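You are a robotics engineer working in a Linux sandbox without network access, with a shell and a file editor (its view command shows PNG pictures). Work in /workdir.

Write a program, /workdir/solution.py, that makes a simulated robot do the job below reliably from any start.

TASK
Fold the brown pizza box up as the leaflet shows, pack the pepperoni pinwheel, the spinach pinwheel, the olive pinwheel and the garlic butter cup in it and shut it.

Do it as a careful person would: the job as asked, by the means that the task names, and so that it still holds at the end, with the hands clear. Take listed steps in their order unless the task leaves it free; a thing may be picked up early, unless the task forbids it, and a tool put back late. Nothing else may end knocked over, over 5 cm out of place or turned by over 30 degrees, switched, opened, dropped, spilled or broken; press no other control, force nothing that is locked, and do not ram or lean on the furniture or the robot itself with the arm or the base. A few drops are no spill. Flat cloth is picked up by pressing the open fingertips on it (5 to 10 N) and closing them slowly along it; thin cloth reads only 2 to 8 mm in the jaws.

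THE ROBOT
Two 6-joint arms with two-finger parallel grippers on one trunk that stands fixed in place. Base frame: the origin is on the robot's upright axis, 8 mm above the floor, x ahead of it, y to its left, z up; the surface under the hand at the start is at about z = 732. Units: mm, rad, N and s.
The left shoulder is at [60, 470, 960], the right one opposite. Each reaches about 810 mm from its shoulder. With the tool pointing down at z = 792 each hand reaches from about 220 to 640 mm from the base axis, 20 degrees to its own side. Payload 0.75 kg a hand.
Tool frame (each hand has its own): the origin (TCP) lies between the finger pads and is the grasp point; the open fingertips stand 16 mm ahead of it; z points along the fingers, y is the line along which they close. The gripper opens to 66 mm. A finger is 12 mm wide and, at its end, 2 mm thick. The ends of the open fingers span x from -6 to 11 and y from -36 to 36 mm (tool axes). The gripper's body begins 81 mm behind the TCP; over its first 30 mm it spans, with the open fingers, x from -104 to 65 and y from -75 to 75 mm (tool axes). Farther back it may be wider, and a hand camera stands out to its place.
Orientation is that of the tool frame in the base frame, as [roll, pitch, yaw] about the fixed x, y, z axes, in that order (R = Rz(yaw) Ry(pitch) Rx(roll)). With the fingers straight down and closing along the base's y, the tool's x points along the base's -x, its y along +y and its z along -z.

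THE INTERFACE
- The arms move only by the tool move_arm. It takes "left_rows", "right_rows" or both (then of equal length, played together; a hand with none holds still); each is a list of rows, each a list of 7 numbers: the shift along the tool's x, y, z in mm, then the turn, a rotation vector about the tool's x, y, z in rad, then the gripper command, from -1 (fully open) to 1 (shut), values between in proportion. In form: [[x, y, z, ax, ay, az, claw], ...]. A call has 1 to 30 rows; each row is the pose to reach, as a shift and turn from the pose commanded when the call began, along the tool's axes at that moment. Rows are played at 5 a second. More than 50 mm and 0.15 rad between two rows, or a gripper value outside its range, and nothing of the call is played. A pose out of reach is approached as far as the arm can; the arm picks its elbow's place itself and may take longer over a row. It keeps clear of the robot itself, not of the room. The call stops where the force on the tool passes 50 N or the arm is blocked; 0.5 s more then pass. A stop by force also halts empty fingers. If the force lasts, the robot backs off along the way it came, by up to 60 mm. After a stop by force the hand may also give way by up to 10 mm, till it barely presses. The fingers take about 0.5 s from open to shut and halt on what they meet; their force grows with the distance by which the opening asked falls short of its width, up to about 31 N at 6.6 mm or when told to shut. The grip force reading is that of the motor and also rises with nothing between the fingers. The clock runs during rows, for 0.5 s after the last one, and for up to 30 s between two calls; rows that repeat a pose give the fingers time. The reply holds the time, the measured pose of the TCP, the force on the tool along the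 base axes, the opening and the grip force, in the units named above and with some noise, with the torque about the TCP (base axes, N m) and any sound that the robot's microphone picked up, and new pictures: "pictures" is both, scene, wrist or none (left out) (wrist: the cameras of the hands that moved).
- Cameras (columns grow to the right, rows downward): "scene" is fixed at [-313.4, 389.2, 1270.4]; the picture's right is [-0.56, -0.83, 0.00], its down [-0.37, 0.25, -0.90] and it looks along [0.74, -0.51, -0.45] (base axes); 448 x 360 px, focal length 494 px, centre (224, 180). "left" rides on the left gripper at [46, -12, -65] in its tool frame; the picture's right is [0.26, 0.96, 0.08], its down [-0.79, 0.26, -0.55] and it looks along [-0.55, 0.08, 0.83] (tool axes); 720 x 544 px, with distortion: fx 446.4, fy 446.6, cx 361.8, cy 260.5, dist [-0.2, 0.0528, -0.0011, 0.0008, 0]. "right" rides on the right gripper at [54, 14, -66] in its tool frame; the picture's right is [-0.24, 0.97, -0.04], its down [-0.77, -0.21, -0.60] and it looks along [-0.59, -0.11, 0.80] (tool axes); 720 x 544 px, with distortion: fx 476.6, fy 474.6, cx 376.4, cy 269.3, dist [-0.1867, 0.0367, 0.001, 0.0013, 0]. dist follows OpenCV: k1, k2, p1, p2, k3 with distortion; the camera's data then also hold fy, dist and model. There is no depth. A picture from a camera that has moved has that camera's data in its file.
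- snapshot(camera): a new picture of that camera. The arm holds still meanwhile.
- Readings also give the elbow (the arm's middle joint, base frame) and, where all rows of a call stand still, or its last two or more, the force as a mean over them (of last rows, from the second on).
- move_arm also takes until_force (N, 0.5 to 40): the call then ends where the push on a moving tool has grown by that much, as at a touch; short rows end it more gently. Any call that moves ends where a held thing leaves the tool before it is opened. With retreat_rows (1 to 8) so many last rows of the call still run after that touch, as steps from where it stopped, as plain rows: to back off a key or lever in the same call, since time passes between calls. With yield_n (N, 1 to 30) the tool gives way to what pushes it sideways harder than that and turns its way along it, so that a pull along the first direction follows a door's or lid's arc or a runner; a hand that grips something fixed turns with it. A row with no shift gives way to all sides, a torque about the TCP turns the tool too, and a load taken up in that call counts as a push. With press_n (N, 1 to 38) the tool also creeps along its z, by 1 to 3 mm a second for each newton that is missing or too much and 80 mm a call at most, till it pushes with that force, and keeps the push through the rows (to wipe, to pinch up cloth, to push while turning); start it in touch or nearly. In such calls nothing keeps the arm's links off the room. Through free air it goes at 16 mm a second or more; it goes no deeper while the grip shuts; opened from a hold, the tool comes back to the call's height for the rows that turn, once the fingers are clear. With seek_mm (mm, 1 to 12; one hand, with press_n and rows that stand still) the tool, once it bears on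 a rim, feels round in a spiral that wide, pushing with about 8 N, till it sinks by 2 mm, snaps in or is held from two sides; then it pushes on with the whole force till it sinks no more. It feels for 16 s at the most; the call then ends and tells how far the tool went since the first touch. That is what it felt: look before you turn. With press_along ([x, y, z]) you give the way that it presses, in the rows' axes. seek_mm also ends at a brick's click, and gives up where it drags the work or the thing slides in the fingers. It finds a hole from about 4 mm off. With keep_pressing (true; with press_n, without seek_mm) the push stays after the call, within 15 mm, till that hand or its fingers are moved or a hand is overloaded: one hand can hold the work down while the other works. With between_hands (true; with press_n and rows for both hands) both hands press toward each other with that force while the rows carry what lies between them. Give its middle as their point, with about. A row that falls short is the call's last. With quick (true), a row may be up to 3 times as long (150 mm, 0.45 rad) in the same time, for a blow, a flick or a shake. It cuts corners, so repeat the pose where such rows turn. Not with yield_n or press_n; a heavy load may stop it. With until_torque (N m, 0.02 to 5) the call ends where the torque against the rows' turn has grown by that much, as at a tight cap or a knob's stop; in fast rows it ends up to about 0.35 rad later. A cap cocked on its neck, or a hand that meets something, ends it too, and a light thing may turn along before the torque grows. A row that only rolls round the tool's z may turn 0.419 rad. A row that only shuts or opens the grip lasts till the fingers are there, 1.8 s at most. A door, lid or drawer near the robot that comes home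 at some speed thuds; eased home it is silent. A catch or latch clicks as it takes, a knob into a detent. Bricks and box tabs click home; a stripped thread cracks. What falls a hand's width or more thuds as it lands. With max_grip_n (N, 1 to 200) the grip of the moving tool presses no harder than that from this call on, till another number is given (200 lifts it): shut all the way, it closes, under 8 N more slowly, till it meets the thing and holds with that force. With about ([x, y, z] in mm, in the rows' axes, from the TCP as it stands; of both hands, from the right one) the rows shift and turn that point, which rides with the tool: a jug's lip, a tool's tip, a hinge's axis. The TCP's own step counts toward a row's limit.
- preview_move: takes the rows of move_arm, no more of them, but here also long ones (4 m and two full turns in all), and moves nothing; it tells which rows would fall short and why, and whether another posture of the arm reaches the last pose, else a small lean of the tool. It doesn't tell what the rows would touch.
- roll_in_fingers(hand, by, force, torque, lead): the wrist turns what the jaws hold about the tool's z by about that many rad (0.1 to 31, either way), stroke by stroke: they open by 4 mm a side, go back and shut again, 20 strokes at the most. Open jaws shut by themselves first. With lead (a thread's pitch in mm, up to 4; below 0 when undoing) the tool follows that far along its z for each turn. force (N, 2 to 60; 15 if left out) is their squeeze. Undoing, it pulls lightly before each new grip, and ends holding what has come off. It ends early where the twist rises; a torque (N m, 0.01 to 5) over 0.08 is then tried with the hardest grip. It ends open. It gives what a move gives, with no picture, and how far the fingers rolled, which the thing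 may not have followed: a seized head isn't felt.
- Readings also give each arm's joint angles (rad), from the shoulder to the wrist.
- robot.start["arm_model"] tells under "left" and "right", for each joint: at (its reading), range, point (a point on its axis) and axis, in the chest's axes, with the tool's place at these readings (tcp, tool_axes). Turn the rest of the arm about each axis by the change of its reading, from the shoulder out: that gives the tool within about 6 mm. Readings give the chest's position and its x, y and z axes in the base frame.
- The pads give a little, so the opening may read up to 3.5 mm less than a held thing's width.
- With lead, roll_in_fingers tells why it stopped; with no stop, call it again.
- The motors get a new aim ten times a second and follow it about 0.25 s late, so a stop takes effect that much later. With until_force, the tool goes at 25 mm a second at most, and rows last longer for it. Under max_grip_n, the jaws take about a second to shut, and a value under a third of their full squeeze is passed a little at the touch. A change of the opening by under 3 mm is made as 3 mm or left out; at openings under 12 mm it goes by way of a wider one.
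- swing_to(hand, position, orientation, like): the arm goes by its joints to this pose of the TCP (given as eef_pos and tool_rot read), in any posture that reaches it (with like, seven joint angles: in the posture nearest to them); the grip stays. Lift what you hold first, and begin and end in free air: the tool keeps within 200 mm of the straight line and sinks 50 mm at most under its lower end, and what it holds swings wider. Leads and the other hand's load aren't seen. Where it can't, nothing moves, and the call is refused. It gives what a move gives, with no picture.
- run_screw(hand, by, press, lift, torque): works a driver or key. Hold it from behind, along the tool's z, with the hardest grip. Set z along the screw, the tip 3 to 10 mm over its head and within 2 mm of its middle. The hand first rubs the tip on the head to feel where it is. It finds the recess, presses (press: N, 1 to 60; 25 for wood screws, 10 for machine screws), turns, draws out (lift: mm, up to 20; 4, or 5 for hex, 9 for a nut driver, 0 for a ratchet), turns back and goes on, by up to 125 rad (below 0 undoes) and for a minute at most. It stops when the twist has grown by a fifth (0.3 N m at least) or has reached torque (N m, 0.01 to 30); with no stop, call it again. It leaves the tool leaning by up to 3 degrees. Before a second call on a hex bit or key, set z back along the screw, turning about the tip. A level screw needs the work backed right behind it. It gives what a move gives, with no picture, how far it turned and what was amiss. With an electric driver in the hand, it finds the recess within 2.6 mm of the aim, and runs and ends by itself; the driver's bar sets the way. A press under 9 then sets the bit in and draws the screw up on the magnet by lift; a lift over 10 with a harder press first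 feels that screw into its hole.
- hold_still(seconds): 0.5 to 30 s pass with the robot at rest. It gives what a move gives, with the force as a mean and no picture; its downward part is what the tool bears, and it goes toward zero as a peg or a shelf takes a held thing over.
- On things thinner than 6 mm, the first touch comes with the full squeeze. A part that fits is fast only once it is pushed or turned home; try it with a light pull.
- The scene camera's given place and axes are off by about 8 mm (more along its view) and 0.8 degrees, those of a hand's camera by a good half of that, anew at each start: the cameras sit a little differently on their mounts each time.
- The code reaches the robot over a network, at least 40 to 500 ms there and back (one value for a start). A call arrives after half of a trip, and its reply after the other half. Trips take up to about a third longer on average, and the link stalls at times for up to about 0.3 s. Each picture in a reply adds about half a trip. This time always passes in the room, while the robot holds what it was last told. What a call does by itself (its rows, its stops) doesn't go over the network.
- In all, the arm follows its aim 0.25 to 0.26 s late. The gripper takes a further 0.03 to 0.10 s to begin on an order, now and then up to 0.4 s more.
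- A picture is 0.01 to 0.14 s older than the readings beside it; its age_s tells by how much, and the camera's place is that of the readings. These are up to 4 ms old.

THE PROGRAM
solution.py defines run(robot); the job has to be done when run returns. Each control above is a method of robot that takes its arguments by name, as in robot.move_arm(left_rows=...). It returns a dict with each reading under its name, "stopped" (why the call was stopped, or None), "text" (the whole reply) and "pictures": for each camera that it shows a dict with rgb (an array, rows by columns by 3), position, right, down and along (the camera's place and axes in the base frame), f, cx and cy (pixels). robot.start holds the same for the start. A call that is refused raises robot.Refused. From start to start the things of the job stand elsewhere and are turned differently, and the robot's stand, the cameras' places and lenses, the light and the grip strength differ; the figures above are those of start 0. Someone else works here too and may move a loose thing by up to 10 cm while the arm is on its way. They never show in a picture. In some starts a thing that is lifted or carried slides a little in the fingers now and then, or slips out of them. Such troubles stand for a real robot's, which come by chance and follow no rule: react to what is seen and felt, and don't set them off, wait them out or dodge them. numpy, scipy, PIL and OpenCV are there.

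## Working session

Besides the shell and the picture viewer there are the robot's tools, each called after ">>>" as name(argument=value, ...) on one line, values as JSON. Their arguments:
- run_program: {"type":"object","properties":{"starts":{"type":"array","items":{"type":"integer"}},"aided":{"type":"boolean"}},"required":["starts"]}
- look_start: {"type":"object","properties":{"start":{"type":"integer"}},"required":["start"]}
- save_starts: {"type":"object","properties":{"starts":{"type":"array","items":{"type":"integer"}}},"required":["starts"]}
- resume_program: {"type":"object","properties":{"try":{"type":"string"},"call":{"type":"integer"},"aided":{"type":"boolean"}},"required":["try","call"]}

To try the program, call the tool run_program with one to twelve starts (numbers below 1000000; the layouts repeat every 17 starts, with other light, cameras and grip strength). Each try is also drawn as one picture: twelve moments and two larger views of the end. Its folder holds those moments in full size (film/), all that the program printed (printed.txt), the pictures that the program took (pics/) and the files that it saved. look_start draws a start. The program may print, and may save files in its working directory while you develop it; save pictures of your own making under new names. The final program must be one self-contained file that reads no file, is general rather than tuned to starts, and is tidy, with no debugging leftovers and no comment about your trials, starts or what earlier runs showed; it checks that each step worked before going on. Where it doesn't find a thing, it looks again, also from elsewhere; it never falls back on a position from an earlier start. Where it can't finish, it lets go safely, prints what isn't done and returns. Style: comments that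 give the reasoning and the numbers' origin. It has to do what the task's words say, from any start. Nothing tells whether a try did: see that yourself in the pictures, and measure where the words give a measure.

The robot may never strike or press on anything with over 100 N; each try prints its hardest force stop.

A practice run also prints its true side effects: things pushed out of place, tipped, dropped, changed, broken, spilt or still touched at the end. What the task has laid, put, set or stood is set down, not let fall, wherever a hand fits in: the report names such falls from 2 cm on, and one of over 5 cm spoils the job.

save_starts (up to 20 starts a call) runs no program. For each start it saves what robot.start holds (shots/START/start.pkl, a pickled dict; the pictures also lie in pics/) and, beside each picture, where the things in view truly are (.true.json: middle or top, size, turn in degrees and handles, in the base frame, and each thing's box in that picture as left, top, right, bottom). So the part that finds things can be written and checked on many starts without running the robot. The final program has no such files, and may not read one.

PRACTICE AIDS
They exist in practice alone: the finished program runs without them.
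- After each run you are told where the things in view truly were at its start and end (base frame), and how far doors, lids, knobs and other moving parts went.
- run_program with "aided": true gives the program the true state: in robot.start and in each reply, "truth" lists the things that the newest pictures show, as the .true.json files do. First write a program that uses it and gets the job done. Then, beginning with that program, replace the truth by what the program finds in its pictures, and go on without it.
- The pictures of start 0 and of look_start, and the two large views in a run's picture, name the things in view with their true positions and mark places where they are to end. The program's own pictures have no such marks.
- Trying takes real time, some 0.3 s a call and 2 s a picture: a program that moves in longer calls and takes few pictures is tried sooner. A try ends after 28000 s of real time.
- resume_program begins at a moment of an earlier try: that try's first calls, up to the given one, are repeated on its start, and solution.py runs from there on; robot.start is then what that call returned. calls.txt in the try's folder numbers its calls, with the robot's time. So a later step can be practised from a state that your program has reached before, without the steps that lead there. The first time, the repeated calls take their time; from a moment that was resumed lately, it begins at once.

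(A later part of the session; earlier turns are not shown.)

```bash
cd /workdir && cat src/60_food.py src/80_pack.py src/90_run.py; cat mk; ls dev
```

```text
# --------------------------------------------------------------------------- seeing the food

# The pinwheels and the cup are 47 to 56 mm across and 19 to 23 mm high, with a rounded edge.
FOOD_RADIUS, FOOD_TOP = 28, 18


def compass(count):
    angles = np.arange(count) * 360 / count
    return np.column_stack([cos(angles), sin(angles), 0 * angles])


def roundness(view, feet):
    """How much like a warm, patterned, round thing each place on the table looks; NaN where out of sight."""
    outward, tops = compass(12), feet[:, None] + FOOD_TOP * Z
    # On the side toward the camera the outline is the thing's foot, elsewhere its top.
    beyond = tops + 33 * outward
    beyond[..., 2] -= FOOD_TOP * (dot(outward, beyond - view.pose[:3, 3]) < 0)
    crust = np.max([view.at(view.warmth, tops + radius * outward) for radius in (15, 18.5, 22)], 0)
    steps = np.clip((crust - view.at(view.warmth, beyond)) / 0.4, -1, 1)
    pattern = np.clip(view.at(view.busy, tops + 8 * outward) / BUSY, 0, 1)
    seen = np.isfinite(steps + pattern)
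    step, pattern = (np.where(seen, values, 0).sum(1) / np.maximum(seen.sum(1), 1) for values in (steps, pattern))
    return np.where(seen.sum(1) >= 9, step * (0.5 + 0.5 * pattern), np.nan)


def fit_round(view, foot):
    """Fits a circle to the far edge of a piece's top: its foot, its radius, and the share of the edge on it."""
    outward, radii = compass(48), np.arange(11, 39, 0.5)
    radius, share = 0, 0
    for _ in range(2):
        top = foot + FOOD_TOP * Z
        warmth = view.at(view.warmth, top + outward[:, None] * radii[:, None])
        # The spiral has edges too, but beyond the true edge nothing is warm again.
        beyond = np.fmax.accumulate(warmth[:, :4:-1], 1)[:, ::-1]
        offset, height = peak(np.nan_to_num(warmth[:, :-5] - beyond))
        usable = (dot(outward, top + 30 * outward - view.pose[:3, 3]) > -0.3 * norm((top - view.pose[:3, 3])[:2])) & np.isfinite(warmth[:, 20:42]).all(1)
        if usable.sum() < 14:
            return foot, 0, 0
        reach, rays = (radii.mean() + offset / 2)[usable], outward[usable, :2]
        fit = least_squares(lambda x: np.r_[norm(rays * reach[:, None] - x[:2]) - x[2], 0.2 * (x[2] - 24)], [0, 0, 24],
                            loss="cauchy", f_scale=0.8)
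        foot, radius = foot + (*fit.x[:2], 0), fit.x[2]
        share = np.mean((np.abs(fit.fun[:-1]) < 1) & (height[usable] > 0.15))
    return foot, radius, share


def find_food(views, box):
    """The feet of the pieces that the views show, on the table or on the box."""
    feet = np.mgrid[190:720:5, -330:560:5].reshape(2, -1).T
    feet = np.column_stack([feet, np.full(len(feet), box.pose[2, 3] - HALF_CARD)])
    feet[PANELS["floor"].outside_by(apply(inverse(box.pose), feet)) < 0, 2] += 2 * HALF_CARD
    looks = np.array([roundness(view, feet) for view in views])
    scores, found = np.nansum(looks, 0) / np.maximum(np.isfinite(looks).sum(0), 1), []
    for _ in range(16):
        best = scores.argmax()
        if scores[best] < 0.35:
            break
        # The drawings on the leaflet are brown too, but not round.
        fits = [(*fit_round(view, feet[best]), view) for view, look in zip(views, looks[:, best]) if look > 0.3]
        fits = [(foot, view) for foot, radius, share, view in fits if share > 0.65 and 18 < radius < 31]
        if fits:
            # From most nearly above, the piece's height matters least.
            foot = max(fits, key=lambda fit: unit(fit[1].pose[:3, 3] - fit[0])[2])[0]
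            if all(norm(foot - other) > 35 for other in found):
                found.append(foot)
        scores[norm(feet - feet[best]) < (40 if fits else 15)] = 0
    return found


# --------------------------------------------------------------------------- carrying the food

PIECES = 4
GENTLE_GRIP = 2
GRIP_HEIGHT = 14


class Packer(Folder):
    """Finds the food, takes it out of the way and packs it."""

    food = ()

    def search_food(self, enough, views=()):
        """Looks over the table from one place after another till what is found is enough."""
        views = list(views)
        for arm, x, y, roll in [(self.left, x, y, roll) for roll in (0, 70) for y in (120, 330) for x in (320, 540)] \
                + [(self.right, x, -120, 0) for x in (320, 540)]:
            found = find_food(views, self.box) if views else []
            if enough(found):
                return found
            self.play(self.away(self.other(arm)))
            views += self.view_from(arm, vec(x, y, self.table), roll)
        found = find_food(views, self.box)
        if not enough(found):
            raise Failed("not all the food is to be seen")
        return found

    def find_piece(self, arm, index, grasp):
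        """Brings a piece's place up to date: from just behind its grasp, else from higher up, else from all round."""
        foot, others = self.food[index], self.others(index)

        def unclaimed(found):
            return [seen for seen in found if all(norm(seen - other) > 30 for other in others)]

        self.play(self.away(self.other(arm)))
        self.play(self.over(arm, grasp @ shift((20, 0, -60)), height=65))
        views = [self.cameras[arm].look()]
        found = find_food(views, self.box)
        if not any(norm(seen - foot) < 25 for seen in found):
            found = self.search_food(unclaimed, views + self.view_from(arm, foot, 0, 120, 400))
            self.play(self.away(self.other(arm)))
        self.food[index] = min(unclaimed(found), key=lambda seen: norm(seen - foot))

    def others(self, index):
        return self.food[:index] + self.food[index + 1:]

    def room(self, pose, index):
        """How far the open hand keeps from the other pieces and from the walls, up to what is ample."""
        points = apply(pose, np.vstack([finger_hull(1, OPEN), finger_hull(-1, OPEN), HAND]))
        low = points[points[:, 2] < self.table + 30]
        gaps = [norm((low - other) * LEVEL).min() - FOOD_RADIUS for other in self.others(index)]
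        for name in ("far side", "near side", "front", "inner", "far back ear", "near back ear"):
            if self.box.angles[name] > 45:
                local = apply(inverse(self.box.panel(name)), points)
                heights = local[PANELS[name].outside_by(local) < 3, 2]
                if len(heights):
                    gaps.append(max(heights.min(), -heights.max()) - HALF_CARD)
        return min(gaps + [5])

    def grasps(self, arm, index):
        """Tool poses that take a piece by its sides: those with room first, and of these the most upright."""
        point, found = self.food[index] + GRIP_HEIGHT * Z, []
        inward = unit((arm.points[0] - point) * LEVEL)
        for lean in (0, 8, -8, 16, -16, 24, 30, 37):
            for yaw in (0, 25, -25, 50, -50, 75, -75):
                back = turn(Z, yaw) @ inward
                axes = leaning(back, lean, back)
                pose = frame(axes, point - axes @ vec(3, 0, 6))
                if clear_of_bench(pose) and all(arm.reaches(shift(up * Z - 6 * inward) @ pose) for up in (0, 60)):
                    found.append(pose)
        return sorted(found, key=lambda pose: -self.room(pose, index))

    def route(self, grasp, place):
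        """The poses from a grasp to its place: just over the other food, and higher only at the walls."""
        low, high = 32 * Z, 64 * Z
        move, spin = place[:3, 3] - grasp[:3, 3], rotvec(place[:3, :3] @ grasp[:3, :3].T)
        if self.box.angles["front"] > 45:
            for part in np.linspace(0, 1, 50):
                pose = frame(rot(spin * part) @ grasp[:3, :3], grasp[:3, 3] + move * part)
                if PANELS["floor"].outside_by(apply(inverse(self.box.pose), pose[:3, 3])) < 65:
                    return [shift(low) @ grasp, shift(low) @ pose, shift(high) @ pose, shift(high) @ place, place]
        return [shift(low) @ grasp, shift(low) @ place, place]

    def plan_carry(self, arm, index, targets):
        """A grasp, the route from it and the first free target that it can be taken to; or None."""
        source, grasps = self.food[index], self.grasps(arm, index)
        for target in targets:
            if any(norm(target - other) < 2 * FOOD_RADIUS for other in self.others(index)):
                continue
            before, after = (np.degrees(np.arctan2(*(p - arm.points[0])[1::-1])) for p in (source, target))
            for grasp in grasps:
                places = [shift(target - source - Z) @ hinge(source, Z, after - before + extra) @ grasp
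                          for extra in (0, 15, -15, 30, -30, 45, -45, 60, -60)]
                for place in sorted(filter(clear_of_bench, places), key=lambda pose: -self.room(pose, index)):
                    with suppress(Failed):
                        route, way = self.route(grasp, place), Way(arm).swing(grasp)
                        first = len(way.steps)
                        for pose in route:
                            way.line(pose, 300)
                        if min(step[4] for step in way.steps[first:]) > 0.2:  # a straight wrist would spin round
                            return grasp, route, target
        return None

    def carry(self, arm, grasp, route):
        """Takes a piece along a route and sets it down. Gives the pose where the hand parted from it."""
        self.play(self.over(arm, grasp, height=64).line(shift(25 * Z) @ grasp, 60).line(grasp, 40))
        self.play(Way(arm).stay(1, opening=0).stay(4), max_grip_n=GENTLE_GRIP)
        width = arm.gap

        def is_lost():
            return arm.gap < max(35, width - 6)

        try:
            for pose in route:
                if not is_lost():
                    level = abs(pose[2, 3] - Way(arm).end[2, 3]) < 15
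                    self.play(Way(arm).line(pose, 150 if level else 45), is_lost=is_lost)
        except Failed:  # the piece goes back to where it lay, rather than being let fall
            self.rig.anchor()
            self.play(self.over(arm, grasp, 0, 65).line(grasp, 45), is_lost=is_lost)
        parted = Way(arm).end
        self.play(Way(arm).stay(1, opening=OPEN).stay(2).line(self.lifted(parted, 70)))
        return parted

    def draw_nearer(self, index, force):
        """Draws a piece that lies just out of reach toward the nearer arm, under a light touch on its top."""
        source = self.food[index]
        arm = min(self.arms, key=lambda arm: norm(arm.points[0] - source))
        inward = unit((arm.points[0] - source) * LEVEL)

        def touch(nearer, lean):
            return tip_at(self.food[index] + nearer * inward + (21 + 5 * sin(lean)) * Z, leaning(inward, lean, inward))

        lean = next((lean for lean in (20, 32, 38, 44, 50) if arm.reaches(touch(4, lean))), 0)
        if lean <= 20:
            raise Failed("a piece lies where neither hand can take it")
        self.find_piece(arm, index, touch(12, lean - 10))
        if norm(self.food[index] - source) < 8:
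            self.play(self.pressing(arm, touch(12, lean), force, 12).line(touch(57, lean - 14), 20),
                      max_grip_n=FULL_GRIP)
            self.food[index] = source + 35 * inward
            self.find_piece(arm, index, touch(0, lean - 14))

    def bring(self, index, targets):
        """Takes a piece to one of these places; what only the right hand reaches is first put between the hands."""
        between = [vec(x, y, self.table) for y in (20, 70, 120, 250) for x in (370, 450)]
        between = [p for p in between if apply(inverse(self.box.pose), p)[1] > FRONT + 70
                   and all(norm(p - other) > 76 for other in self.others(index))]
        for tries in range(10):
            source = self.food[index]
            if any(norm((source - target) * LEVEL) < 10 for target in targets):
                return
            arm, plan = self.left, self.plan_carry(self.left, index, targets)
            if plan is None:
                arm, plan = self.right, self.plan_carry(self.right, index, between)
            if plan is None:
                self.draw_nearer(index, min(2 + tries, 5))
                continue
            grasp, route, target = plan
            self.find_piece(arm, index, grasp)
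            moved = self.food[index] - source
            if norm(moved) < 8:
                parted = self.carry(arm, shift(moved) @ grasp, [shift(moved) @ route[0]] + route[1:])
                self.food[index] = apply(parted, TIP) * LEVEL + target[2] * Z
                self.find_piece(arm, index, parted)
        raise Failed("a piece does not stay in the hand")

    def clear_table(self):
        self.food = self.search_food(lambda found: len(found) >= PIECES, () if self.food else self.surveys[0][1])[:PIECES]
        self.food.sort(key=lambda foot: -foot[1])
        for index in range(PIECES):
            self.bring(index, [vec(x, y, self.table) for y in (395, 478) for x in (570, 490, 410)])
        self.play(*(self.away(arm) for arm in self.arms), max_grip_n=FULL_GRIP)

    def pack(self):
        self.food.sort(key=lambda foot: foot[1])
        for index in range(PIECES):
            self.bring(index, apply(self.box.pose, [(x, y, HALF_CARD) for y in (-41, 29) for x in (35, -35)]))
        self.look_from_above()
        self.food = self.search_food(lambda found: len(found) >= PIECES,
                                     self.view_from(self.left, self.box.pose[:3, 3], 0, 120, 400))
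        inside = [foot for foot in self.food if PANELS["floor"].outside_by(apply(inverse(self.box.pose), foot)) < 0]
        if len(inside) < PIECES:
            raise Failed("not all the food is in the box")


# --------------------------------------------------------------------------- the job

class Job(Packer):
    def begin(self):
        self.find_blank()
        self.outward = max(0, self.box.pose[0, 3] - 412)

    def centre_blank(self):
        self.move_box(*FIRST_PLACE)
        if not self.survey_blank(310):
            self.surveys.pop()
            raise Failed("the views of the blank do not agree")
        self.play(*(self.away(arm) for arm in self.arms))

    def steps(self):
        """What is to be done, in the leaflet's order: its name, how, and the creases that it moves."""
        def ears(end):
            return [f"far {end} ear", f"near {end} ear"]

        return [
            ("finding the box", self.begin, []),
            ("putting the food aside", self.clear_table, []),
            ("bringing the blank between the hands", self.centre_blank, []),
            ("raising the far side", lambda: self.raise_side("far side"), ["far side"]),
            ("raising the near side", lambda: self.raise_side("near side"), ["near side"]),
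            ("folding in the front ears", lambda: self.fold_ears("front"), ears("front")),
            ("folding in the back ears", lambda: self.fold_ears("back"), ears("back")),
            ("raising the front wall", self.raise_front, ["front"]),
            ("rolling the inner wall over", self.roll_over, []),
            ("folding up the back wall", self.crease_back, ["back", "lid"]),
            ("folding in the far wing", lambda: self.fold_wing("far wing"), ["far wing"]),
            ("folding in the near wing", lambda: self.fold_wing("near wing"), ["near wing"]),
            ("folding in the flap", self.fold_flap, ["flap"]),
            ("raising the lid", self.open_lid, ["back", "lid"]),
            ("packing the food", self.pack, []),
            ("shutting the lid", self.shut, ["back", "lid"]),
        ]

    def attempt(self, action, creases):
        for _ in range(2):
            try:
                return action()
            except Failed:
                self.let_go()
                if self.surveys:
                    self.look_from_above({name: (-36 * ("ear" in name), 120) for name in creases})
        return action()


def run(robot):
    job = Job(robot)
    steps = job.steps()
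    for index, (_, action, creases) in enumerate(steps):
        try:
            job.attempt(action, creases)
        except Failed as trouble:
            job.let_go()
            print(f"Stopped: {trouble}. Not done: {', '.join(name for name, _, _ in steps[index:])}.")
            return
    print("The box is folded, packed and shut.")
#!/usr/bin/env python3
"""./mk step,from-to,... [run_prefix after_step] [-n] : builds the dev solution.py (optionally for resume_program); -n = no retries"""
import sys,glob,pickle,base64,ast,os,re
os.chdir('/workdir'); nr='-n' in sys.argv; A=[a for a in sys.argv if a!='-n']
src=''.join(open(f).read() for f in sorted(glob.glob('src/*.py'))+['dev/dbg.py','dev/dev.py','dev/exp.py'])
K=re.search(r"KEYS='(.*?)'",src)[1].split(); steps=[]
for a in A[1].split(','): steps+=K if a=='all' else K[K.index(a.split('-')[0]):K.index(a.split('-')[1])+1] if '-' in a else [a]
base,state=0,None
if len(A)>2:
    state=[]
    for r,k in zip(A[2::2],A[3::2]):
        d=glob.glob('runs/'+r.replace('_','*'))[0]; b,st=pickle.load(open(f'{d}/after_{k}.pkl','rb')); print('resume',d,b)
        t=float(re.search(r' (\d+)s\] DONE '+k+r'\b',open(d+'/printed.txt').read())[1]); state.append((t,b,k,base64.b64encode(pickle.dumps(st))))
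src+=f"\nBASE={base}\nSTATE={state!r}\nSTEPS={steps}\nNORETRY={nr}\n"
ast.parse(src); open('solution.py','w').write(src)
a1.py
a2.py
a3.py
a4.py
a5.py
a6.py
a7.py
base0.py
cal_tmp.py
cam0.py
col.pkl
dbg.py
dev.py
e1.py
e2.py
e3.py
e4.py
e5.py
ed.py
exp.py
fit0.py
kin.py
lib.py
mosaic.py
r1.py
s5.py
stat1.py
survey_exp.py
t_col.py
t_err.py
t_fit.py
t_food.py
t_init.py
t_track.py
t_z.py
top.py
```

```bash
cd /workdir && cat dev/dbg.py dev/dev.py; cat mock | head -150; cat dev/ed.py; cat lg sm
```

```text
import pickle, zlib
np.set_printoptions(precision=1, suppress=True, linewidth=200)
TN={'left side':'far side','right side':'near side','left front ear':'far front ear','right front ear':'near front ear','left back ear':'far back ear','right back ear':'near back ear','front wall':'front','wall top':'top','inner wall':'inner','back wall':'back','lid':'lid','left lid wing':'far wing','right lid wing':'near wing','lid flap':'flap'}
AB={'far side':'fS','near side':'nS','far front ear':'fFE','near front ear':'nFE','far back ear':'fBE','near back ear':'nBE','far wing':'fW','near wing':'nW'}
def true_box(truth, prev=None):
    T={t['name']:t for t in truth}; ang=dict(prev.angles) if prev else dict.fromkeys(PANELS,0.)
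    for a,b in TN.items():
        if 'brown pizza box '+a in T: ang[b]=T['brown pizza box '+a]['now']
    if 'brown pizza box' in T:
        b=T['brown pizza box']; pose=frame(turn(Z,b['yaw']-180),b['centre']); tilt=b['tilt']
    else: pose=prev.pose if prev else np.eye(4); tilt=-1
    if tilt==0:
        b0=Box(np.eye(4),ang); P=[np.zeros(3)]; Q=[b['centre']]
        for a,n in TN.items():
            t=T.get('brown pizza box '+a)
            if t and PANELS[n].parent=='floor': P.append(PANELS[n].point); Q.append(t['pivot'])
            elif t and n in('top','inner','lid','flap') and abs(ang['front' if n in('top','inner') else 'back'])<1: P.append(apply(b0.panel(n),PANELS[n].point)); Q.append(t['pivot'])
        r=least_squares(lambda x:np.r_[(apply(pose@nudge(np.r_[x[:3],0,0,x[3]]),P)-Q).ravel(),x[3]*.06],np.zeros(4)).x; pose=pose@nudge(np.r_[r[:3],0,0,r[3]])
    B=Box(pose,ang); B.tilt=tilt; B.seen=[b for a,b in TN.items() if 'brown pizza box '+a in T]
    return B
class Spy:
    """Wraps the robot: logs every reply, keeps the truth."""
    def __init__(s, robot):
        s.r=robot; s.start=robot.start; s.Refused=robot.Refused; s.n=0; s.log=[]; s.tb=None; s.T={}; s.last=robot.start; s.note('start',{},robot.start); s.n=0
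    def note(s,name,kw,o):
        s.n+=1
        if o.get('truth'): s.tb=true_box(o['truth'],s.tb); s.truth=o['truth']; s.T.update({t['name']:t for t in s.truth})
        if 'clock' in o: s.last=o
        odd=[l for l in o['text'].split('\n') if not l.startswith(('left_','right_','chest','clock','left joints','right joints','taken','pictures','stops so far'))]
        if odd: print('   #',s.n+BASE,odd)
    def __getattr__(s,name):
        def f(**kw):
            o=getattr(s.r,name)(**kw); s.note(name,kw,o); return o
        return f
    def say(s,tag=''):
        b=s.tb
        if b is None: print(f'[{s.n+BASE} {s.last["clock"]:.0f}s] {tag}'); return
        print(f'[{s.n+BASE} {s.last["clock"]:.0f}s] {tag} |',*b.pose[:3,3].round().astype(int),'yaw %.0f'%np.degrees(rotvec(b.pose[:3,:3])[2]),f'tilt {b.tilt}' if b.tilt else '',' '.join(f'{AB.get(k,k)}{"=" if k in b.seen else "?"}{v:.0f}' for k,v in b.angles.items() if abs(v)>.7))
import os,sys,traceback,base64,inspect,time
KEYS='begin clear centre fside nside fears bears front roll back fwing nwing flap open pack shut'.split()
def who(k=2,n=2): return '<'.join(f'{f.function}:{f.lineno}' for f in inspect.stack(0)[k:k+n])
_fit_box,_find_food=fit_box,find_food
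def dump(views,**k):
    s=J; pickle.dump(dict(views=[(v.pic,v.pose,v.blind>0,v.camera.arm.name) for v in views],tpose=s.spy.tb and s.E@s.spy.tb.pose,tang=s.spy.tb and s.spy.tb.angles,seen=s.spy.tb and s.spy.tb.seen,T=s.spy.T,E=s.E,**k),open(f'w{s.spy.n+BASE:04d}_{k["tag"]}.pkl','wb'))
def fit_box(views,box,creases,reach):
    b=_fit_box(views,box,creases,reach); s=J; t=s.spy.tb
    dump(views,tag='box',pose0=box.pose,ang0=box.angles,creases=creases,reach=reach)
    if b is None: s.spy.say(f'L FAIL {who(3)}'); return b
    sup=np.concatenate([Outline(v,b).support() for v in views]); o=f'L {who(3,1)} n{len(sup)} {sup.mean():.2f}'
    if t:
        d=inverse(s.E@t.pose)@b.pose; o+=f' e{np.r_[d[:2,3],np.degrees(rotvec(d[:3,:3])[2])]}'
        o+=''.join(f' {AB.get(k,k)}:{a:.0f}/{t.angles[k]:.0f}' for k,a in b.angles.items() if k in creases or k in t.seen and abs(a-t.angles[k])>4)
        print(f'[{s.spy.n+BASE}]',o)
    else: print(f'[{s.spy.n+BASE}]',o,b.pose[:2,3].round(),''.join(f' {AB.get(k,k)}:{b.angles[k]:.0f}' for k in creases))
    return b
def find_food(views,box):
    F=_find_food(views,box); s=J; dump(views[-3:],tag='food',pose0=box.pose,ang0=box.angles)
    T={k[:3]:apply(s.E,t['centre']) for k,t in s.spy.T.items() if 'pinw' in k or 'cup' in k}
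    print(f'[{s.spy.n+BASE}] FOOD {len(views)}v',*[f'{f[:2].round()}'+(lambda k:f'{k}{(f-T[k])[:2]}' if k else '')(min(T,key=lambda k:norm(T[k]-f),default=None)) for f in F]); return F
_view=HandCamera.view
def view(self,pic): v=_view(self,pic); v.pic=pic; return v
HandCamera.view=view
class Dev(Job):
    """Logging and checkpoints."""
    def __init__(s,robot):
        global J; J=s
        s.spy=robot if type(robot).__name__=='MR' else Spy(robot)
        if not all(h in s.spy.start['pictures'] for h in HANDS):
            s.spy.start=dict(s.spy.start,pictures={h:s.spy.snapshot(camera=h)['pictures'][h] for h in HANDS})
        super().__init__(s.spy); s.E=np.eye(4); s.play=s.lplay
    def lplay(s,*ways,**k):
        try: return s.rig.play(*ways,**k)
        finally:
            F=inverse(s.box.pose)
            s.spy.say(f'P {who(2,1)} '+' '.join(f"{a.name[0]}{apply(F@a.pose(),TIP).round()} d{apply(F@a.pose(),TIP)-apply(F@a.pose(a.aim),TIP)} F{np.array(s.rig.reply[a.name+'_force']).round()} g{a.gap:.1f}/{s.rig.reply[a.name+'_grasp_force']:.1f}" for a in (w.arm for w in ways)))
    def survey_blank(s,h):
        ok=super().survey_blank(h)
        if s.spy.tb: s.E=s.box.pose@inverse(s.spy.tb.pose)
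        print('SURVEY',ok,s.box.pose[:3,3],s.spy.tb and (s.box.pose-s.spy.tb.pose)[:3,3],*[a.offsets*1000 for a in s.arms]); return ok
    def let_go(s):
        e=sys.exc_info(); print('TROUBLE',s.spy.n+BASE,e[1],[(f.name,f.lineno) for f in traceback.extract_tb(e[2])][:5])
        if NORETRY: raise RuntimeError
        super().let_go()
    def state(s): return dict(cal={a.name:(a.offsets,inverse(c.reported_mount)@c.mount,a.command,a.aim,a.heading,0,a.push,a.opening) for a,c in s.cameras.items()},box=(s.box.pose,s.box.angles),other={k:getattr(s,k) for k in ('E','food','outward')})
    def restore(s,st):
        for a,c in s.cameras.items(): a.offsets,m,a.command,a.aim,a.heading,a.trim,a.push,a.opening=st['cal'][a.name]; c.mount=c.reported_mount@m
        s.box=Box(st['box'][0]).folded(st['box'][1]); s.__dict__.update(st['other'])
        if s.box.angles['top']>85: s.box.angles.update({k:90 for k in PANELS if k.endswith(("side","front ear","front","top","inner"))})
def run(robot):
    try:
        global BASE,STEPS
        if STATE: _,BASE,k,state=min(STATE,key=lambda s:abs(s[0]-robot.start['clock'])); STEPS=[s for s in STEPS if s not in KEYS or k not in KEYS or KEYS.index(s)>KEYS.index(k)]
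        j=Dev(robot); S=dict(zip(KEYS,j.steps()))
        if STATE: j.restore(pickle.loads(base64.b64decode(state)))
        for st in STEPS:
            print('STEP',st,'call',j.spy.n+BASE)
            if st in S: j.attempt(*S[st][1:])
            else: globals()[st](j)
            j.spy.snapshot(camera='scene'); j.rig.wait(.5); j.spy.say('DONE '+st)
            pickle.dump((j.spy.n+BASE,j.state()),open(f'after_{st}.pkl','wb'))
        j.spy.say('END')
    except Exception: print('CRASH',traceback.format_exc()[-1500:])
    print(' '*3500)
#!/usr/bin/env python3
"""Runs the built solution.py's STEPS on a kinematic mock; prints reach failures and least clearances per play()."""
import sys,pickle,inspect
exec(open('/workdir/solution.py').read())
from scipy.spatial import cKDTree
class MR:
    mock=1; n=0; Refused=KeyError; start=pickle.load(open('/workdir/shots/7/start.pkl','rb'))
    def say(s,t): pass
    def hold_still(s,**k): return s.start
    def snapshot(s,**k): return s.start
def cloud(gap):
    B=(((-33,33),(-75,75),(-110,-81)),((42,65),(-25,25),(-82,-58)),((-104,-55),(-22,22),(-135,-93)),((-30,30),(-25,25),(-230,-110)))
    P=[(x,y,z) for b in B for x in np.linspace(*b[0],6) for y in np.linspace(*b[1],11) for z in np.linspace(*b[2],7)]
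    F=[(x,s*(gap/2+y),16.2-k) for s in(1,-1) for k in np.linspace(0,95,20) for x in np.linspace(max(-30,-2-.34*k-.5*max(0,k-40)),min(22,8+.22*k),4) for y in (min(5,.09*k),min(24,2+.38*k))]
    return np.array(P),np.array(F)
class M(Dev):
    def let_go(s): raise
    def survey_blank(s,h): return Job.survey_blank(s,h)
    def find_piece(s,*a): pass
    def search_food(s,*a): return s.food or [vec(x,y,s.table) for x,y in FOOD]
    def prise_up(s,arm,name,*a): super().prise_up(arm,name,*a); s.box.angles[name]=48 if name=='front' else 5 if name=='back' else 20; return True
    def mplay(s,*ways,**k):
        n=max(len(w.steps) for w in ways); m=dict(hands=999,bench=999,table=999,box=999,leaf=999,elbow=9,wrist=9,roll=0); touch=set()
        for w in ways: w.arm.command=w.arm.read_pose(w.steps[0][:6])
        cm={w.arm:Rig._commands(w,n) for w in ways}; m['cmd']=999
        for i in range(n):
            for a in cm:
                if i: a.cq=cm[a][i,:6]
            for w in ways: st=w.steps[min(i,len(w.steps)-1)]; a=w.arm; a.q=a.aim=st[:6]; a.opening=st[6]; a.gap=max(st[6],50*(inspect.stack(0)[1].function=='carry')); a.push=st[7:]
            C=[]
            for a in (s.left,s.right):
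                P,F=(apply(a.pose(),c) for c in cloud(a.gap)); J=a._chain(a.q)[1]; fore=np.vstack([np.linspace(J[2],J[4],12)+d*22 for d in np.r_[np.eye(3),-np.eye(3)]]); P=np.vstack([P,fore]); A=np.vstack([P,F]); C.append(A)
                m['bench']=min(m['bench'],np.maximum(A[:,0]-175,A[:,2]-850).min()); m['table']=min(m['table'],P[:,2].min()-s.table)
                m['leaf']=min(m['leaf'],np.maximum((515+2*s.outward+.72*(A[:,2]-s.table)-A[:,0])*.8,A[:,1]-0).min())
                if any(w.arm is a for w in ways): m['elbow']=min(m['elbow'],a.q[2]); m['wrist']=min(m['wrist'],a.q[4]); m['roll']=max(m['roll'],abs(a.q[5]),abs(a.q[3]))
                for nm,pn in PANELS.items():
                    l=apply(inverse(s.box.panel(nm)),F)
                    if nm!='floor' and np.hypot(np.maximum(pn.outside_by(l),0),l[:,2]).min()<6: touch.add(a.name[0]+':'+AB.get(nm,nm))
                    l=apply(inverse(s.box.panel(nm)),P); m['box']=min(m['box'],np.hypot(np.maximum(pn.outside_by(l),0),l[:,2]).min())
            m['hands']=min(m['hands'],cKDTree(C[0]).query(C[1])[0].min())
            K=[apply(a.pose(getattr(a,'cq',a.q)),np.vstack(cloud(a.gap))) for a in (s.left,s.right)]
            if norm(K[0].mean(0)-K[1].mean(0))<350: m['cmd']=min(m['cmd'],*(cKDTree(p).query(q)[0].min() for p,q in ((K[0],K[1]),(K[0],C[1]),(C[0],K[1]))))
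        lim=dict(cmd=float(os.environ.get('CMD',25)),hands=28,bench=10,table=25,box=12,leaf=5,elbow=.42,wrist=.25); bad={k:round(float(v),2) for k,v in m.items() if (v>2.85 if k=='roll' else v<lim[k])}
        s.rows+=n+4; s.rig.reply=dict(s.rig.reply,clock=s.rig.reply['clock']+99); s.rig.heard+='click'*(k.get('max_grip_n')==9)
        if bad or touch and '-t' in sys.argv: print('\n  ',*[f'{f.function}:{f.lineno}' for f in inspect.stack(0)[1:3]],bad or '',*sorted(touch),end=' ')
        return True
    def grip(s,arm): return True
fit_box=lambda v,b,*a:b; calibrate=lambda *a:0; borne_out=lambda *a,**k:True; HandCamera.look=lambda s:type('V',(),dict(camera=s))
FOOD=[(299,-93),(568,-145),(553,-27),(377,-7)]
j=M(MR()); j.play=j.rig.play=j.mplay; j.rig.wait=lambda *a,**k:0; j.rows=0; S=dict(zip(KEYS,j.steps())); j.surveys=[(0,[])]
if STATE:
    j.restore(pickle.loads(base64.b64decode(STATE[0][3])))
    for a in j.cameras: a.q=a.aim; a.gap=a.opening
else:
    j.box=Box(frame(turn(Z,1),(431,-347,735))); j.outward=float(sys.argv[1]) if sys.argv[1:2] and sys.argv[1][0]!='-' else 0
    L=[int(a[2:]) for a in sys.argv if a[:2]=='-l']
    if L:
        import json,glob; T={t['name']:t for f in glob.glob(f'/workdir/shots/{L[0]}/pics/*.true.json') for t in json.load(open(f))['things']}
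        b=T['brown pizza box']; j.box=Box(frame(turn(Z,b['yaw']-180),b['centre'])); j.outward=max(0,b['centre'][0]-412)
        FOOD=[t['centre'][:2] for k,t in T.items() if 'pinw' in k or 'cup' in k]; FOOD+=[(300,150),(470,200)][:4-len(FOOD)]; print('LAYOUT',L,b['centre'],b['yaw'])
for st in STEPS:
    if st=='begin': continue
    print(st,end=' ')
    try: S[st][1]() if st in S else globals()[st](j)
    except Failed as e: print('  FAILED',e,[(f.name,f.lineno) for f in traceback.extract_tb(sys.exc_info()[2])[1:-1]]); break
print('seconds',j.rows/5)
def sub(f,a,b,n=1):
    import glob; f=glob.glob(f'/workdir/src/{f}*')[0] if f[0].isdigit() else '/workdir/'+f
    s=open(f).read(); assert s.count(a)==n or n==0 and a in s,(f,a,s.count(a)); open(f,'w').write(s.replace(a,b))
def between(f,a,b,new):
    import glob; f=glob.glob(f'/workdir/src/{f}*')[0]; s=open(f).read(); i=s.index(a); j=s.index(b,i+1); open(f,'w').write(s[:i]+new+s[j:])
#!/bin/bash
# ./lg run_start 'from regex' ['to regex'] [width] : compact log part
cat runs/${1/_/*}/printed.txt | awk "/$2/,/${3:-ZZZZ}/" | grep -v "view_from\|look_from_above\|^ *$" | sed 's/  */ /g; s/\[ /[/g; s/\. / /g; s/\.\]/]/g; s/ \]/]/g' | python3 -c "
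import sys,re
last={}
for l in sys.stdin:
    l=l.rstrip()
    if ' | ' in l:
        a,b=l.split(' | ',1); m=re.match(r'(.*?yaw \S+(?: tilt \S+)?)(.*)',b); o=[]
        if m:
            if last.get('p')!=m[1]: o.append(m[1]); last['p']=m[1]
            for k,s,v in re.findall(r'(\w+)([=?])(-?\d+)',m[2]):
                if s=='=' and last.get(k)!=v: o.append(k+s+v); last[k]=v
        l=a+(' | '+' '.join(o) if o else '')
    print(l[:${4:-200}])
"
#!/bin/bash
# ./sm run : troubles of a batch
for d in runs/$1*; do echo "== $d $(grep -E 'DONE|END' $d/printed.txt | tail -1 | cut -c1-200)"; grep -E '^(TROUBLE|CRASH|STEP)|^   #|Error|Failed:|L FAIL' $d/printed.txt | grep -v 'click, click\|held thing\|the readings are from after the stop); the commanded pose is now the measured one..$' | sed 's/(the readings are.*measured one//; s/(.attempt., [0-9]*), //' | cut -c1-${2:-220} | awk '/^STEP/{s=$0;next}{if(s)print s; s=""; print}' | head -${3:-12}; done
```

```bash
cd /workdir && sed -n '/def end_contact/,/def crease(/p' runs/053_start133/solution.py; ./sm 059 200 60 | head -80
```

```text
    def end_contact(self, arm, clearance=None):
        """The tool pose, in the box's frame, with a fingertip at this arm's end of the box.

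        Without a clearance, it is where the finger can come down freely.
        """
        if arm is self.left:
            y, z, lean = (INNER_EDGE, -1, 30) if self.box.angles["front"] < 45 else (FRONT + HALF_CARD, 9, 30)
        else:
            y, z, lean = (FLAP_EDGE, -1, 7) if self.box.angles["flap"] < 45 else (FLAP - HALF_CARD, -1, 12)
        if clearance is None:
            clearance = 10 + self.overhang * (arm is self.right)
        return tip_at((15, y + arm.side * clearance, z), leaning(arm.side * Y, lean, -X), arm.side * OPEN / 2)

    def slide(self, arms, move, spin):
        begin = self.box.pose
        down = {self.left: -5 * Z * (self.box.angles["front"] < 45), self.right: -5 * Z}
        beside = {arm: begin @ self.end_contact(arm) for arm in arms}
        self.play(*(self.over(arm, beside[arm]).line(shift(12 * Z) @ beside[arm])
                    .line(begin @ self.end_contact(arm, 10), 30).stay(2, push=down[arm]) for arm in arms))
        rows = int((norm(move) + 6 * abs(spin)) / 8) + 2
        path = [frame(turn(Z, spin * part) @ begin[:3, :3], begin[:3, 3] + move * part)
                for part in np.linspace(0, 1, rows)]
        ways = []
        for arm in arms:
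            contact = self.end_contact(arm, 0)
            drag = 4 * unit(((path[-1] - begin) @ contact)[:3, 3])
            way = Way(arm).through([begin @ self.end_contact(arm, gap) for gap in (7, 4, 2, 0)])
            grip = down[arm] - 5 * arm.side * begin[:3, 1]
            ways.append(way.stay(3, push=grip).stay(1, push=grip + drag).through([pose @ contact for pose in path]))
        self.play(*ways)
        self.box.pose = path[-1]
        self.play(*(Way(arm).line(path[-1] @ self.end_contact(arm), 30, push=down[arm] / 3).by(80 * Z, push=0 * Z)
                    for arm in arms))

    def move_box(self, x, y, yaw):
        """Slides the box to a place between the fingertips of both hands."""
        for _ in range(10):
            begin = self.box.pose
            move, spin = vec(x, y, begin[2, 3]) - begin[:3, 3], yaw - np.degrees(rotvec(begin[:3, :3])[2])
            if abs(move[0]) < 10 and abs(move[1]) < 15 and abs(spin) < 3:
                return
            arms = self.arms
            if not self.left.reaches(shift(-15 * Y) @ begin @ self.end_contact(self.left, 0)):
                arms, move, spin = [self.right], 70 * begin[:3, 1], 0
            self.play(*(self.over(arm, begin @ self.end_contact(arm)) for arm in arms))
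            self.look(arms)
            if norm(self.box.pose[:3, 3] - begin[:3, 3]) < 8:
                self.slide(arms, move, spin)
                self.look(arms, reach=32)
        raise Failed("the box does not slide to where both hands reach it")

    def crease(self, name, along):
== runs/059_start119 [629 1751s] END | 391 66 733 yaw 2  front=89 top=89 inner?90 back=87 lid=92 flap=88 fS=90 fFE?90 fBE?89 fW=88 nS=90 nFE?90 nBE=89 nW=88
STEP fears call 222
[246 606s] L FAIL fold_ear:1187<fold_ears:1199 | 399 -13 733 yaw -0  fS=76 fFE=80 nS=85 nFE=-6 nBE=-6
== runs/059_start123 [335 874s] DONE roll | 393 -17 745 yaw 2  front=89 top=90 inner=90 fS=89 fFE=90 fBE=74 nS=89 nFE=90 nBE=92
STEP bears call 246
[263 632s] L FAIL fold_ear:1187<fold_ears:1199 | 391 -14 745 yaw 0  fS=79 fFE=82 fBE=74 nS=80 nFE=82 nBE=-13
STEP front call 279
[283 684s] L FAIL hold:1018<raise_front:1206 | 391 -13 745 yaw 0  fS=79 fFE=82 fBE=74 nS=79 nFE=82 nBE=92
STEP back call 335
[378 1007s] L FAIL raise_back:1311<crease_back:1339 | 369 142 745 yaw 1  front=89 top=89 inner=90 lid=48 flap=1 fS=89 fFE?90 fBE=74 nS=89 nFE?90 nBE=92
[380 1012s] L FAIL raise_back:1311<crease_back:1339 | 369 142 745 yaw 1  front=89 top=89 inner=90 lid=48 flap=1 fS=89 fFE?90 fBE=74 nS=89 nFE?90 nBE=92
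[382 1019s] L FAIL raise_back:1311<crease_back:1339 | 369 142 745 yaw 1  front=89 top=89 inner=90 lid=48 flap=1 fS=89 fFE=90 fBE=74 nS=89 nFE=90 nBE=92
TROUBLE 383 the box cannot be made out [('crease_back', 1339), ('raise_back', 1311), ('look_from_above', 990)]
[427 1164s] L FAIL fold_ear:1187<fold_ears:1199 | 398 5 745 yaw 1  front=89 top=89 inner=90 lid=2 flap=1 fS=89 fFE?90 fBE=88 nS=89 nFE?90 nBE=92
[467 1288s] L FAIL raise_back:1311<crease_back:1339 | 377 137 745 yaw 1  front=89 top=89 inner=90 lid=46 fS=89 fFE?90 fBE=87 nS=89 nFE?90 nBE=92
[469 1293s] L FAIL raise_back:1311<crease_back:1339 | 377 137 745 yaw 1  front=89 top=89 inner=90 lid=46 fS=89 fFE?90 fBE=87 nS=89 nFE?90 nBE=92
[471 1300s] L FAIL raise_back:1311<crease_back:1339 | 377 137 745 yaw 1  front=89 top=89 inner=90 lid=46 fS=89 fFE=90 fBE=87 nS=89 nFE=90 nBE=92
TROUBLE 472 the box cannot be made out [('crease_back', 1339), ('raise_back', 1311), ('look_from_above', 990)]
[552 1550s] L FAIL raise_back:1311<crease_back:1339 | 376 130 745 yaw 1  front=89 top=89 inner=90 lid=46 fS=89 fFE?90 fBE=89 nS=89 nFE?90 nBE=93
[554 1554s] L FAIL raise_back:1311<crease_back:1339 | 376 130 745 yaw 1  front=89 top=89 inner=90 lid=46 fS=89 fFE?90 fBE=89 nS=89 nFE?90 nBE=93
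[556 1562s] L FAIL raise_back:1311<crease_back:1339 | 376 130 745 yaw 1  front=89 top=89 inner=90 lid=46 fS=89 fFE=90 fBE=89 nS=89 nFE=90 nBE=93
CRASH Traceback (most recent call last):
<run_path>.Failed: the box cannot be made out
== runs/059_start125 [1139 2626s] DONE nwing | 376 158 751 yaw 5  front=89 top=89 inner?90 flap=1 fS=89 fFE?90 fBE=93 fW=86 nS=89 nFE?90 nBE=91 nW=88
STEP centre call 83
[93 204s] L FAIL move_box:1062<centre_blank:1601 | 316 -123 751 yaw -3  
[110 251s] L FAIL move_box:1062<centre_blank:1601 | 319 -102 751 yaw -2  
[126 296s] L FAIL move_box:1062<centre_blank:1601 | 323 -79 751 yaw -1  
[142 341s] L FAIL move_box:1062<centre_blank:1601 | 327 -54 751 yaw -0  
[158 388s] L FAIL move_box:1062<centre_blank:1601 | 331 -36 751 yaw -0  
[174 436s] L FAIL move_box:1062<centre_blank:1601 | 335 -17 751 yaw 0  
[189 481s] L FAIL move_box:1062<centre_blank:1601 | 338 3 751 yaw 1  
[204 526s] L FAIL move_box:1062<centre_blank:1601 | 342 18 751 yaw 0  
[219 572s] L FAIL move_box:1062<centre_blank:1601 | 346 32 751 yaw 1  
[234 621s] L FAIL move_box:1062<centre_blank:1601 | 349 43 751 yaw 0  
TROUBLE 258 the box does not slide to where both hands reach it [('centre_blank', 1601), ('move_box', 1063)]
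STEP nside call 406
[415 1053s] L FAIL move_box:1062<raise_side:1172 | 377 73 751 yaw -3  fS=68 fFE=-8 fBE?-7
STEP fears call 543
TROUBLE 651 the box does not slide to where both hands reach it [('<lambda>', 1618), ('fold_ears', 1194), ('move_box', 1063)]
STEP nwing call 921
TROUBLE 1029 the box does not slide to where both hands reach it [('<lambda>', 1624), ('fold_wing', 1344), ('move_box', 1063)]
STEP flap call 1139
TROUBLE 1247 the box does not slide to where both hands reach it [('fold_flap', 1349), ('move_box', 1063)]
TROUBLE 1368 the box does not slide to where both hands reach it [('fold_flap', 1349), ('move_box', 1063)]
CRASH Traceback (most recent call last):
<run_path>.Failed: the box does not slide to where both hands reach it
== runs/059_start127 [682 1796s] END | 400 84 745 yaw 1 tilt -1 front=89 top=89 inner=90 back=90 lid=92 flap=89 fS=90 fFE?90 fBE?91 fW?88 nS=90 nFE?90 nBE?92 nW=88
STEP fside call 174
[179 438s] L FAIL hold:1018<raise_side:1173 | 380 100 745 yaw -0  
STEP nside call 213
[251 618s] L FAIL raise_panel:1167<raise_side:1174 | 407 34 745 yaw -7  fS=84 nS=85 nFE=-5 nBE=-5
STEP fears call 256
[281 689s] L FAIL fold_ear:1187<fold_ears:1199 | 399 -7 745 yaw -2  fS=78 fFE=80 nS=84 nFE=-5 nBE=-5
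== runs/059_start128 [134 341s] DONE centre | 372 102 737 yaw -0  
== runs/059_start129 [640 1841s] END | 394 69 743 yaw 1 tilt -1 front=89 top=89 inner=90 back=90 lid=92 flap=88 fS=90 fFE?90 fBE?91 fW=88 nS=90 nFE?90 nBE?91 nW=88
STEP flap call 453
[477 1344s] L FAIL raise_panel:1167<fold_flap:1351 | 392 167 743 yaw 3  front=89 top=89 inner?90 flap=30 fS=89 fFE?90 fBE=90 fW=87 nS=89 nFE?90 nBE=92 nW=89
== runs/059_start130 [657 1658s] DONE pack | 397 74 732 yaw 1  front=89 top=89 inner=90 back?39 lid=3 flap=70 fS=89 fFE?90 fBE?89 fW?86 nS=89 nFE=90 nBE=89 nW=80
STEP fears call 209
[245 561s] L FAIL fold_ear:1187<fold_ears:1199 | 396 -11 732 yaw -0  fS=79 fFE=81 fBE=-7 nS=81 nFE=81 nBE=-10
[247 568s] L FAIL look:975<fold_ear:1187 | 396 -11 732 yaw -0  fS=79 fFE=81 fBE=-7 nS=81 nFE=81 nBE=-10
[249 573s] L FAIL look:975<fold_ear:1187 | 396 -11 732 yaw -0  fS=79 fFE=81 fBE=-7 nS=81 nFE=81 nBE=-10
STEP bears call 254
[271 636s] L FAIL fold_ear:1187<fold_ears:1199 | 366 -14 732 yaw -10  fS=85 fFE=37 fBE=-5 nS=86 nFE=65 nBE=-10
[273 642s] L FAIL look:975<fold_ear:1187 | 366 -15 732 yaw -10  fS=84 fFE=37 fBE=-5 nS=86 nFE=65 nBE=-10
[275 647s] L FAIL look:975<fold_ear:1187 | 366 -14 732 yaw -10  fS=84 fFE=37 fBE=-5 nS=86 nFE=65 nBE=-10
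[277 655s] L FAIL look:975<fold_ear:1187 | 366 -14 732 yaw -10  fS=84 fFE=37 fBE=-5 nS=86 nFE=65 nBE=-10
TROUBLE 278 the box cannot be made out [('<lambda>', 1619), ('fold_ears', 1199), ('fold_ear', 1187), ('look', 975)]
STEP flap call 500
[524 1338s] L FAIL raise_panel:1167<fold_flap:1351 | 398 181 732 yaw 0  front=89 top=89 inner?90 flap=25 fS=89 fFE?90 fBE=89 fW=86 nS=89 nFE?90 nBE=89 nW=80
STEP shut call 657
[674 1758s] L FAIL shut:1400<attempt:1634 | 400 173 732 yaw 1  front=89 top=89 inner=90 back=42 lid=17 flap=69 fS?89 fFE?90 fBE?89 fW?86 nS=89 nFE=90 nBE=89 nW=79
[678 1770s] L FAIL shut:1400<attempt:1634 | 400 173 732 yaw 1  front=89 top=89 inner=90 back?42 lid=17 flap=69 fS=89 fFE?90 fBE?89 fW=86 nS=89 nFE?90 nBE=89 nW=79
[682 1788s] L FAIL shut:1400<attempt:1634 | 400 173 732 yaw 1  front?89 top=89 inner=90 back=42 lid=17 flap=69 fS?89 fFE?90 fBE?89 fW=86 nS=89 nFE=90 nBE=89 nW=79
TROUBLE 683 the box cannot be made out [('shut', 1400), ('look_from_above', 990)]
TROUBLE 701 the right hand cannot reach [404.  95. 791.] [('shut', 1395), ('line', 234), ('_reach', 223)]
CRASH Traceback (most recent call last):
<run_path>.Failed: the right hand cannot reach [406. 151. 818.]
== runs/059_start134 [1498 3413s] DONE pack | 393 82 734 yaw 5  front=89 top=88 inner=91 back=37 lid=8 flap=68 fS?89 fFE?90 fBE?85 fW=83 nS=89 nFE?90 nBE=89 nW=82
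```

```bash
cd /workdir; cat dev/t_err.py; python3 dev/t_err.py '05[89]*' | cut -c1-220 | head -60; cat dev/t_fit.py; cat dev/lib.py
```

```text
"""python3 dev/t_err.py runglob : look errors by caller"""
import re,glob,sys,numpy as np,collections
E=collections.defaultdict(list); F=collections.Counter()
for f in glob.glob(f'/workdir/runs/{sys.argv[1]}/printed.txt'):
    for l in open(f):
        if l.startswith('STEP'): st=l.split()[1]
        m=re.match(r'\[(\d+)\] L (\S+) n(\d+) (\S+) e\[(.*?)\]',l)
        if m: e=np.array(m[5].split(),float); E[m[2]].append((np.hypot(*e[:2]),f[-15:-12]+':'+m[1]+st,m[3],m[4]))
        m=re.search(r'L FAIL (\S+?)<',l)
        if m: F[m[1]]+=1
for k,v in sorted(E.items()):
    v.sort(reverse=True); print(k,len(v),'fail',F[k],np.percentile([x[0] for x in v],[50,90]).round(1),*[f'{x[0]:.0f}@{x[1]}(n{x[2]},{x[3]})' for x in v[:5] if x[0]>4.5])
attempt:1634 3 fail 0 [2.2 3.3]
attempt:1638 20 fail 0 [1.8 2.1]
fold_ear:1186 20 fail 4 [1.2 2.9]
fold_ear:1187 26 fail 7 [0.9 1.9]
hold:1017 48 fail 15 [2.1 3.4] 7@120:330bears(n258,0.80) 6@131:369bears(n290,0.82) 6@126:303bears(n295,0.84)
hold:1018 77 fail 2 [1.9 6.8] 27@130:259bears(n56,0.68) 22@123:251bears(n49,0.75) 17@134:498bears(n46,0.72) 9@119:472flap(n119,0.90) 8@119:430nwing(n130,0.93)
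look:975 64 fail 5 [1.4 3.3] 7@131:268nside(n167,0.80) 5@131:259nside(n169,0.82) 5@131:249nside(n167,0.84) 5@131:239nside(n171,0.82) 5@131:229nside(n161,0.86)
move_box:1056 74 fail 0 [1.6 3.3] 10@132:415fwing(n73,0.80) 10@121:453nwing(n140,0.79) 6@131:614flap(n120,0.86) 5@131:568nwing(n133,0.87) 5@132:516flap(n147,0.83)
move_box:1057 252 fail 0 [1.8 2.9] 10@123:444back(n156,0.78) 10@123:529back(n157,0.78) 10@119:462flap(n159,0.80) 9@119:420nwing(n156,0.87) 9@127:460nwing(n124,0.85)
move_box:1061 74 fail 0 [1.6 2.6] 6@131:573nwing(n140,0.84) 5@131:619flap(n129,0.86)
move_box:1062 234 fail 18 [1.8 2.7] 9@119:467flap(n162,0.77) 9@119:425nwing(n165,0.79) 5@134:93centre(n100,0.82)
pack:1581 6 fail 0 [2.1 2.5]
pack:1585 5 fail 0 [2.  2.7]
prise_up:1082 55 fail 5 [2.7 4.3] 8@132:553flap(n53,0.88) 8@132:484nwing(n55,0.73) 7@132:429fwing(n71,0.73) 5@132:394back(n59,1.00) 5@132:611open(n51,1.00)
prise_up:1083 59 fail 5 [2.5 4.1] 9@119:515open(n49,1.00) 6@134:1274open(n53,1.00) 6@134:1370open(n49,1.00) 6@134:1218open(n49,0.98) 5@119:391fwing(n57,1.00)
raise_back:1307 12 fail 1 [1.  1.3]
raise_back:1311 11 fail 9 [1.3 1.9]
raise_front:1214 6 fail 0 [6.1 7.7] 8@131:412front(n140,0.64) 8@126:353front(n128,0.70) 7@120:375front(n102,0.68) 5@122:348front(n102,0.94)
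raise_front:1215 7 fail 0 [1.9 5.2] 6@119:304front(n143,0.80) 5@125:747front(n84,0.89)
raise_panel:1166 56 fail 4 [2.3 4.2] 13@132:455fwing(n170,0.88) 9@132:436fwing(n70,0.70) 6@132:510nwing(n124,0.74) 5@122:495nwing(n44,0.99)
raise_panel:1167 63 fail 5 [2.4 3.6]
shut:1396 6 fail 0 [2.1 2.9]
shut:1400 6 fail 6 [1.7 2.2]
"""python3 dev/t_fit.py runglob [-a]: refits saved looks; prints bad ones"""
exec(open('/workdir/dev/lib.py').read()); n=0; t0=time.time(); S=[]
for f in sorted(glob.glob(f'/workdir/runs/{sys.argv[1]}/w*_box.pkl')):
    D,V,b0,t=load(f)
    if not V or not t: continue
    if '/046' in f:
        if min(t.angles.values())<-12: continue
        for k in t.angles:
            if 'ear' in k and b0.angles[k]==0 and t.angles[PANELS[k].parent]>45: b0.angles[k]=-7
    if '/058' in f and b0.angles['far side']==90 and b0.angles['top']!=90:
        b0.angles['far side']=85
        for k in ('far front ear','near front ear'):
            if b0.angles[k]>30: b0.angles[k]=84
    b=fit_box(V,b0,D['creases'],D['reach']); n+=1; tag=f.split('/')[3][4:].replace('start','')+':'+f[-12:-8]
    if b is None: s=np.concatenate([Outline(v,t).support() for v in V]); print(tag,'FAIL n',len(s),s.mean().round(2),list(D['creases'])); continue
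    e=err(b,t); da={k:(round(b.angles[k]),round(t.angles[k])) for k in t.angles if (k in D['seen'] and 'back ear' not in k or k in D['creases']) and abs(b.angles[k]-t.angles[k])>(3 if k in D['creases'] else 6)}
    S.append(np.concatenate([Outline(v,b).support() for v in V]).mean())
    if '-a' in sys.argv or norm(e[:2])>4.5 or abs(e[2])>1.2 or da: print(tag,e,'%.2f'%S[-1],da)
print(n,'looks %.1fs each'%((time.time()-t0)/n),'support pct',np.percentile(S,[0,10,50]).round(2).tolist())
import glob,pickle,json,time,sys,warnings
warnings.simplefilter('ignore')
exec(''.join(open(f).read() for f in sorted(glob.glob('/workdir/src/[1-6]*.py'))+['/workdir/dev/dbg.py']))
def load(f):
    """-> dict, views, prior box, true box"""
    D=pickle.load(open(f,'rb')); V=[]
    for p,pose,bl,n in D['views']:
        v=View(p); v.pose=pose; v.blind=np.maximum(v.dark,bl.astype(np.float32)); v.raw=p['rgb']; v.arm=n; V.append(v)
    return D,V,Box(D['pose0']).folded(D['ang0']),D['tpose'] is not None and Box(D['tpose']).folded(D['tang'])
def W(run,n,tag='box'): return glob.glob(f'/workdir/runs/{run}/w{n:04d}_{tag}.pkl')[0]
def err(b,t):
    d=inverse(t.pose)@b.pose; return np.r_[d[:2,3],np.degrees(rotvec(d[:3,:3])[2])]
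def draw(v,b,txt=''):
    im=v.raw[...,::-1].copy(); o=Outline(v,b)
    for P,c in ((o.points,(0,255,0)),(o.dashed,(255,0,255))):
        for p in v.project(P): cv2.circle(im,tuple(int(x) for x in p),3,c,-1)
    im[v.blind>0]//=2; cv2.putText(im,txt,(5,25),0,.9,(0,255,255),2); return im
def sheet(I,c=4,w=400):
    I=[cv2.resize(i,(w,w*3//4),interpolation=cv2.INTER_AREA) for i in I]; I+=[I[0]*0]*(-len(I)%c); cv2.imwrite('/workdir/v/sheet.png',np.vstack([np.hstack(I[i:i+c]) for i in range(0,len(I),c)]))
```

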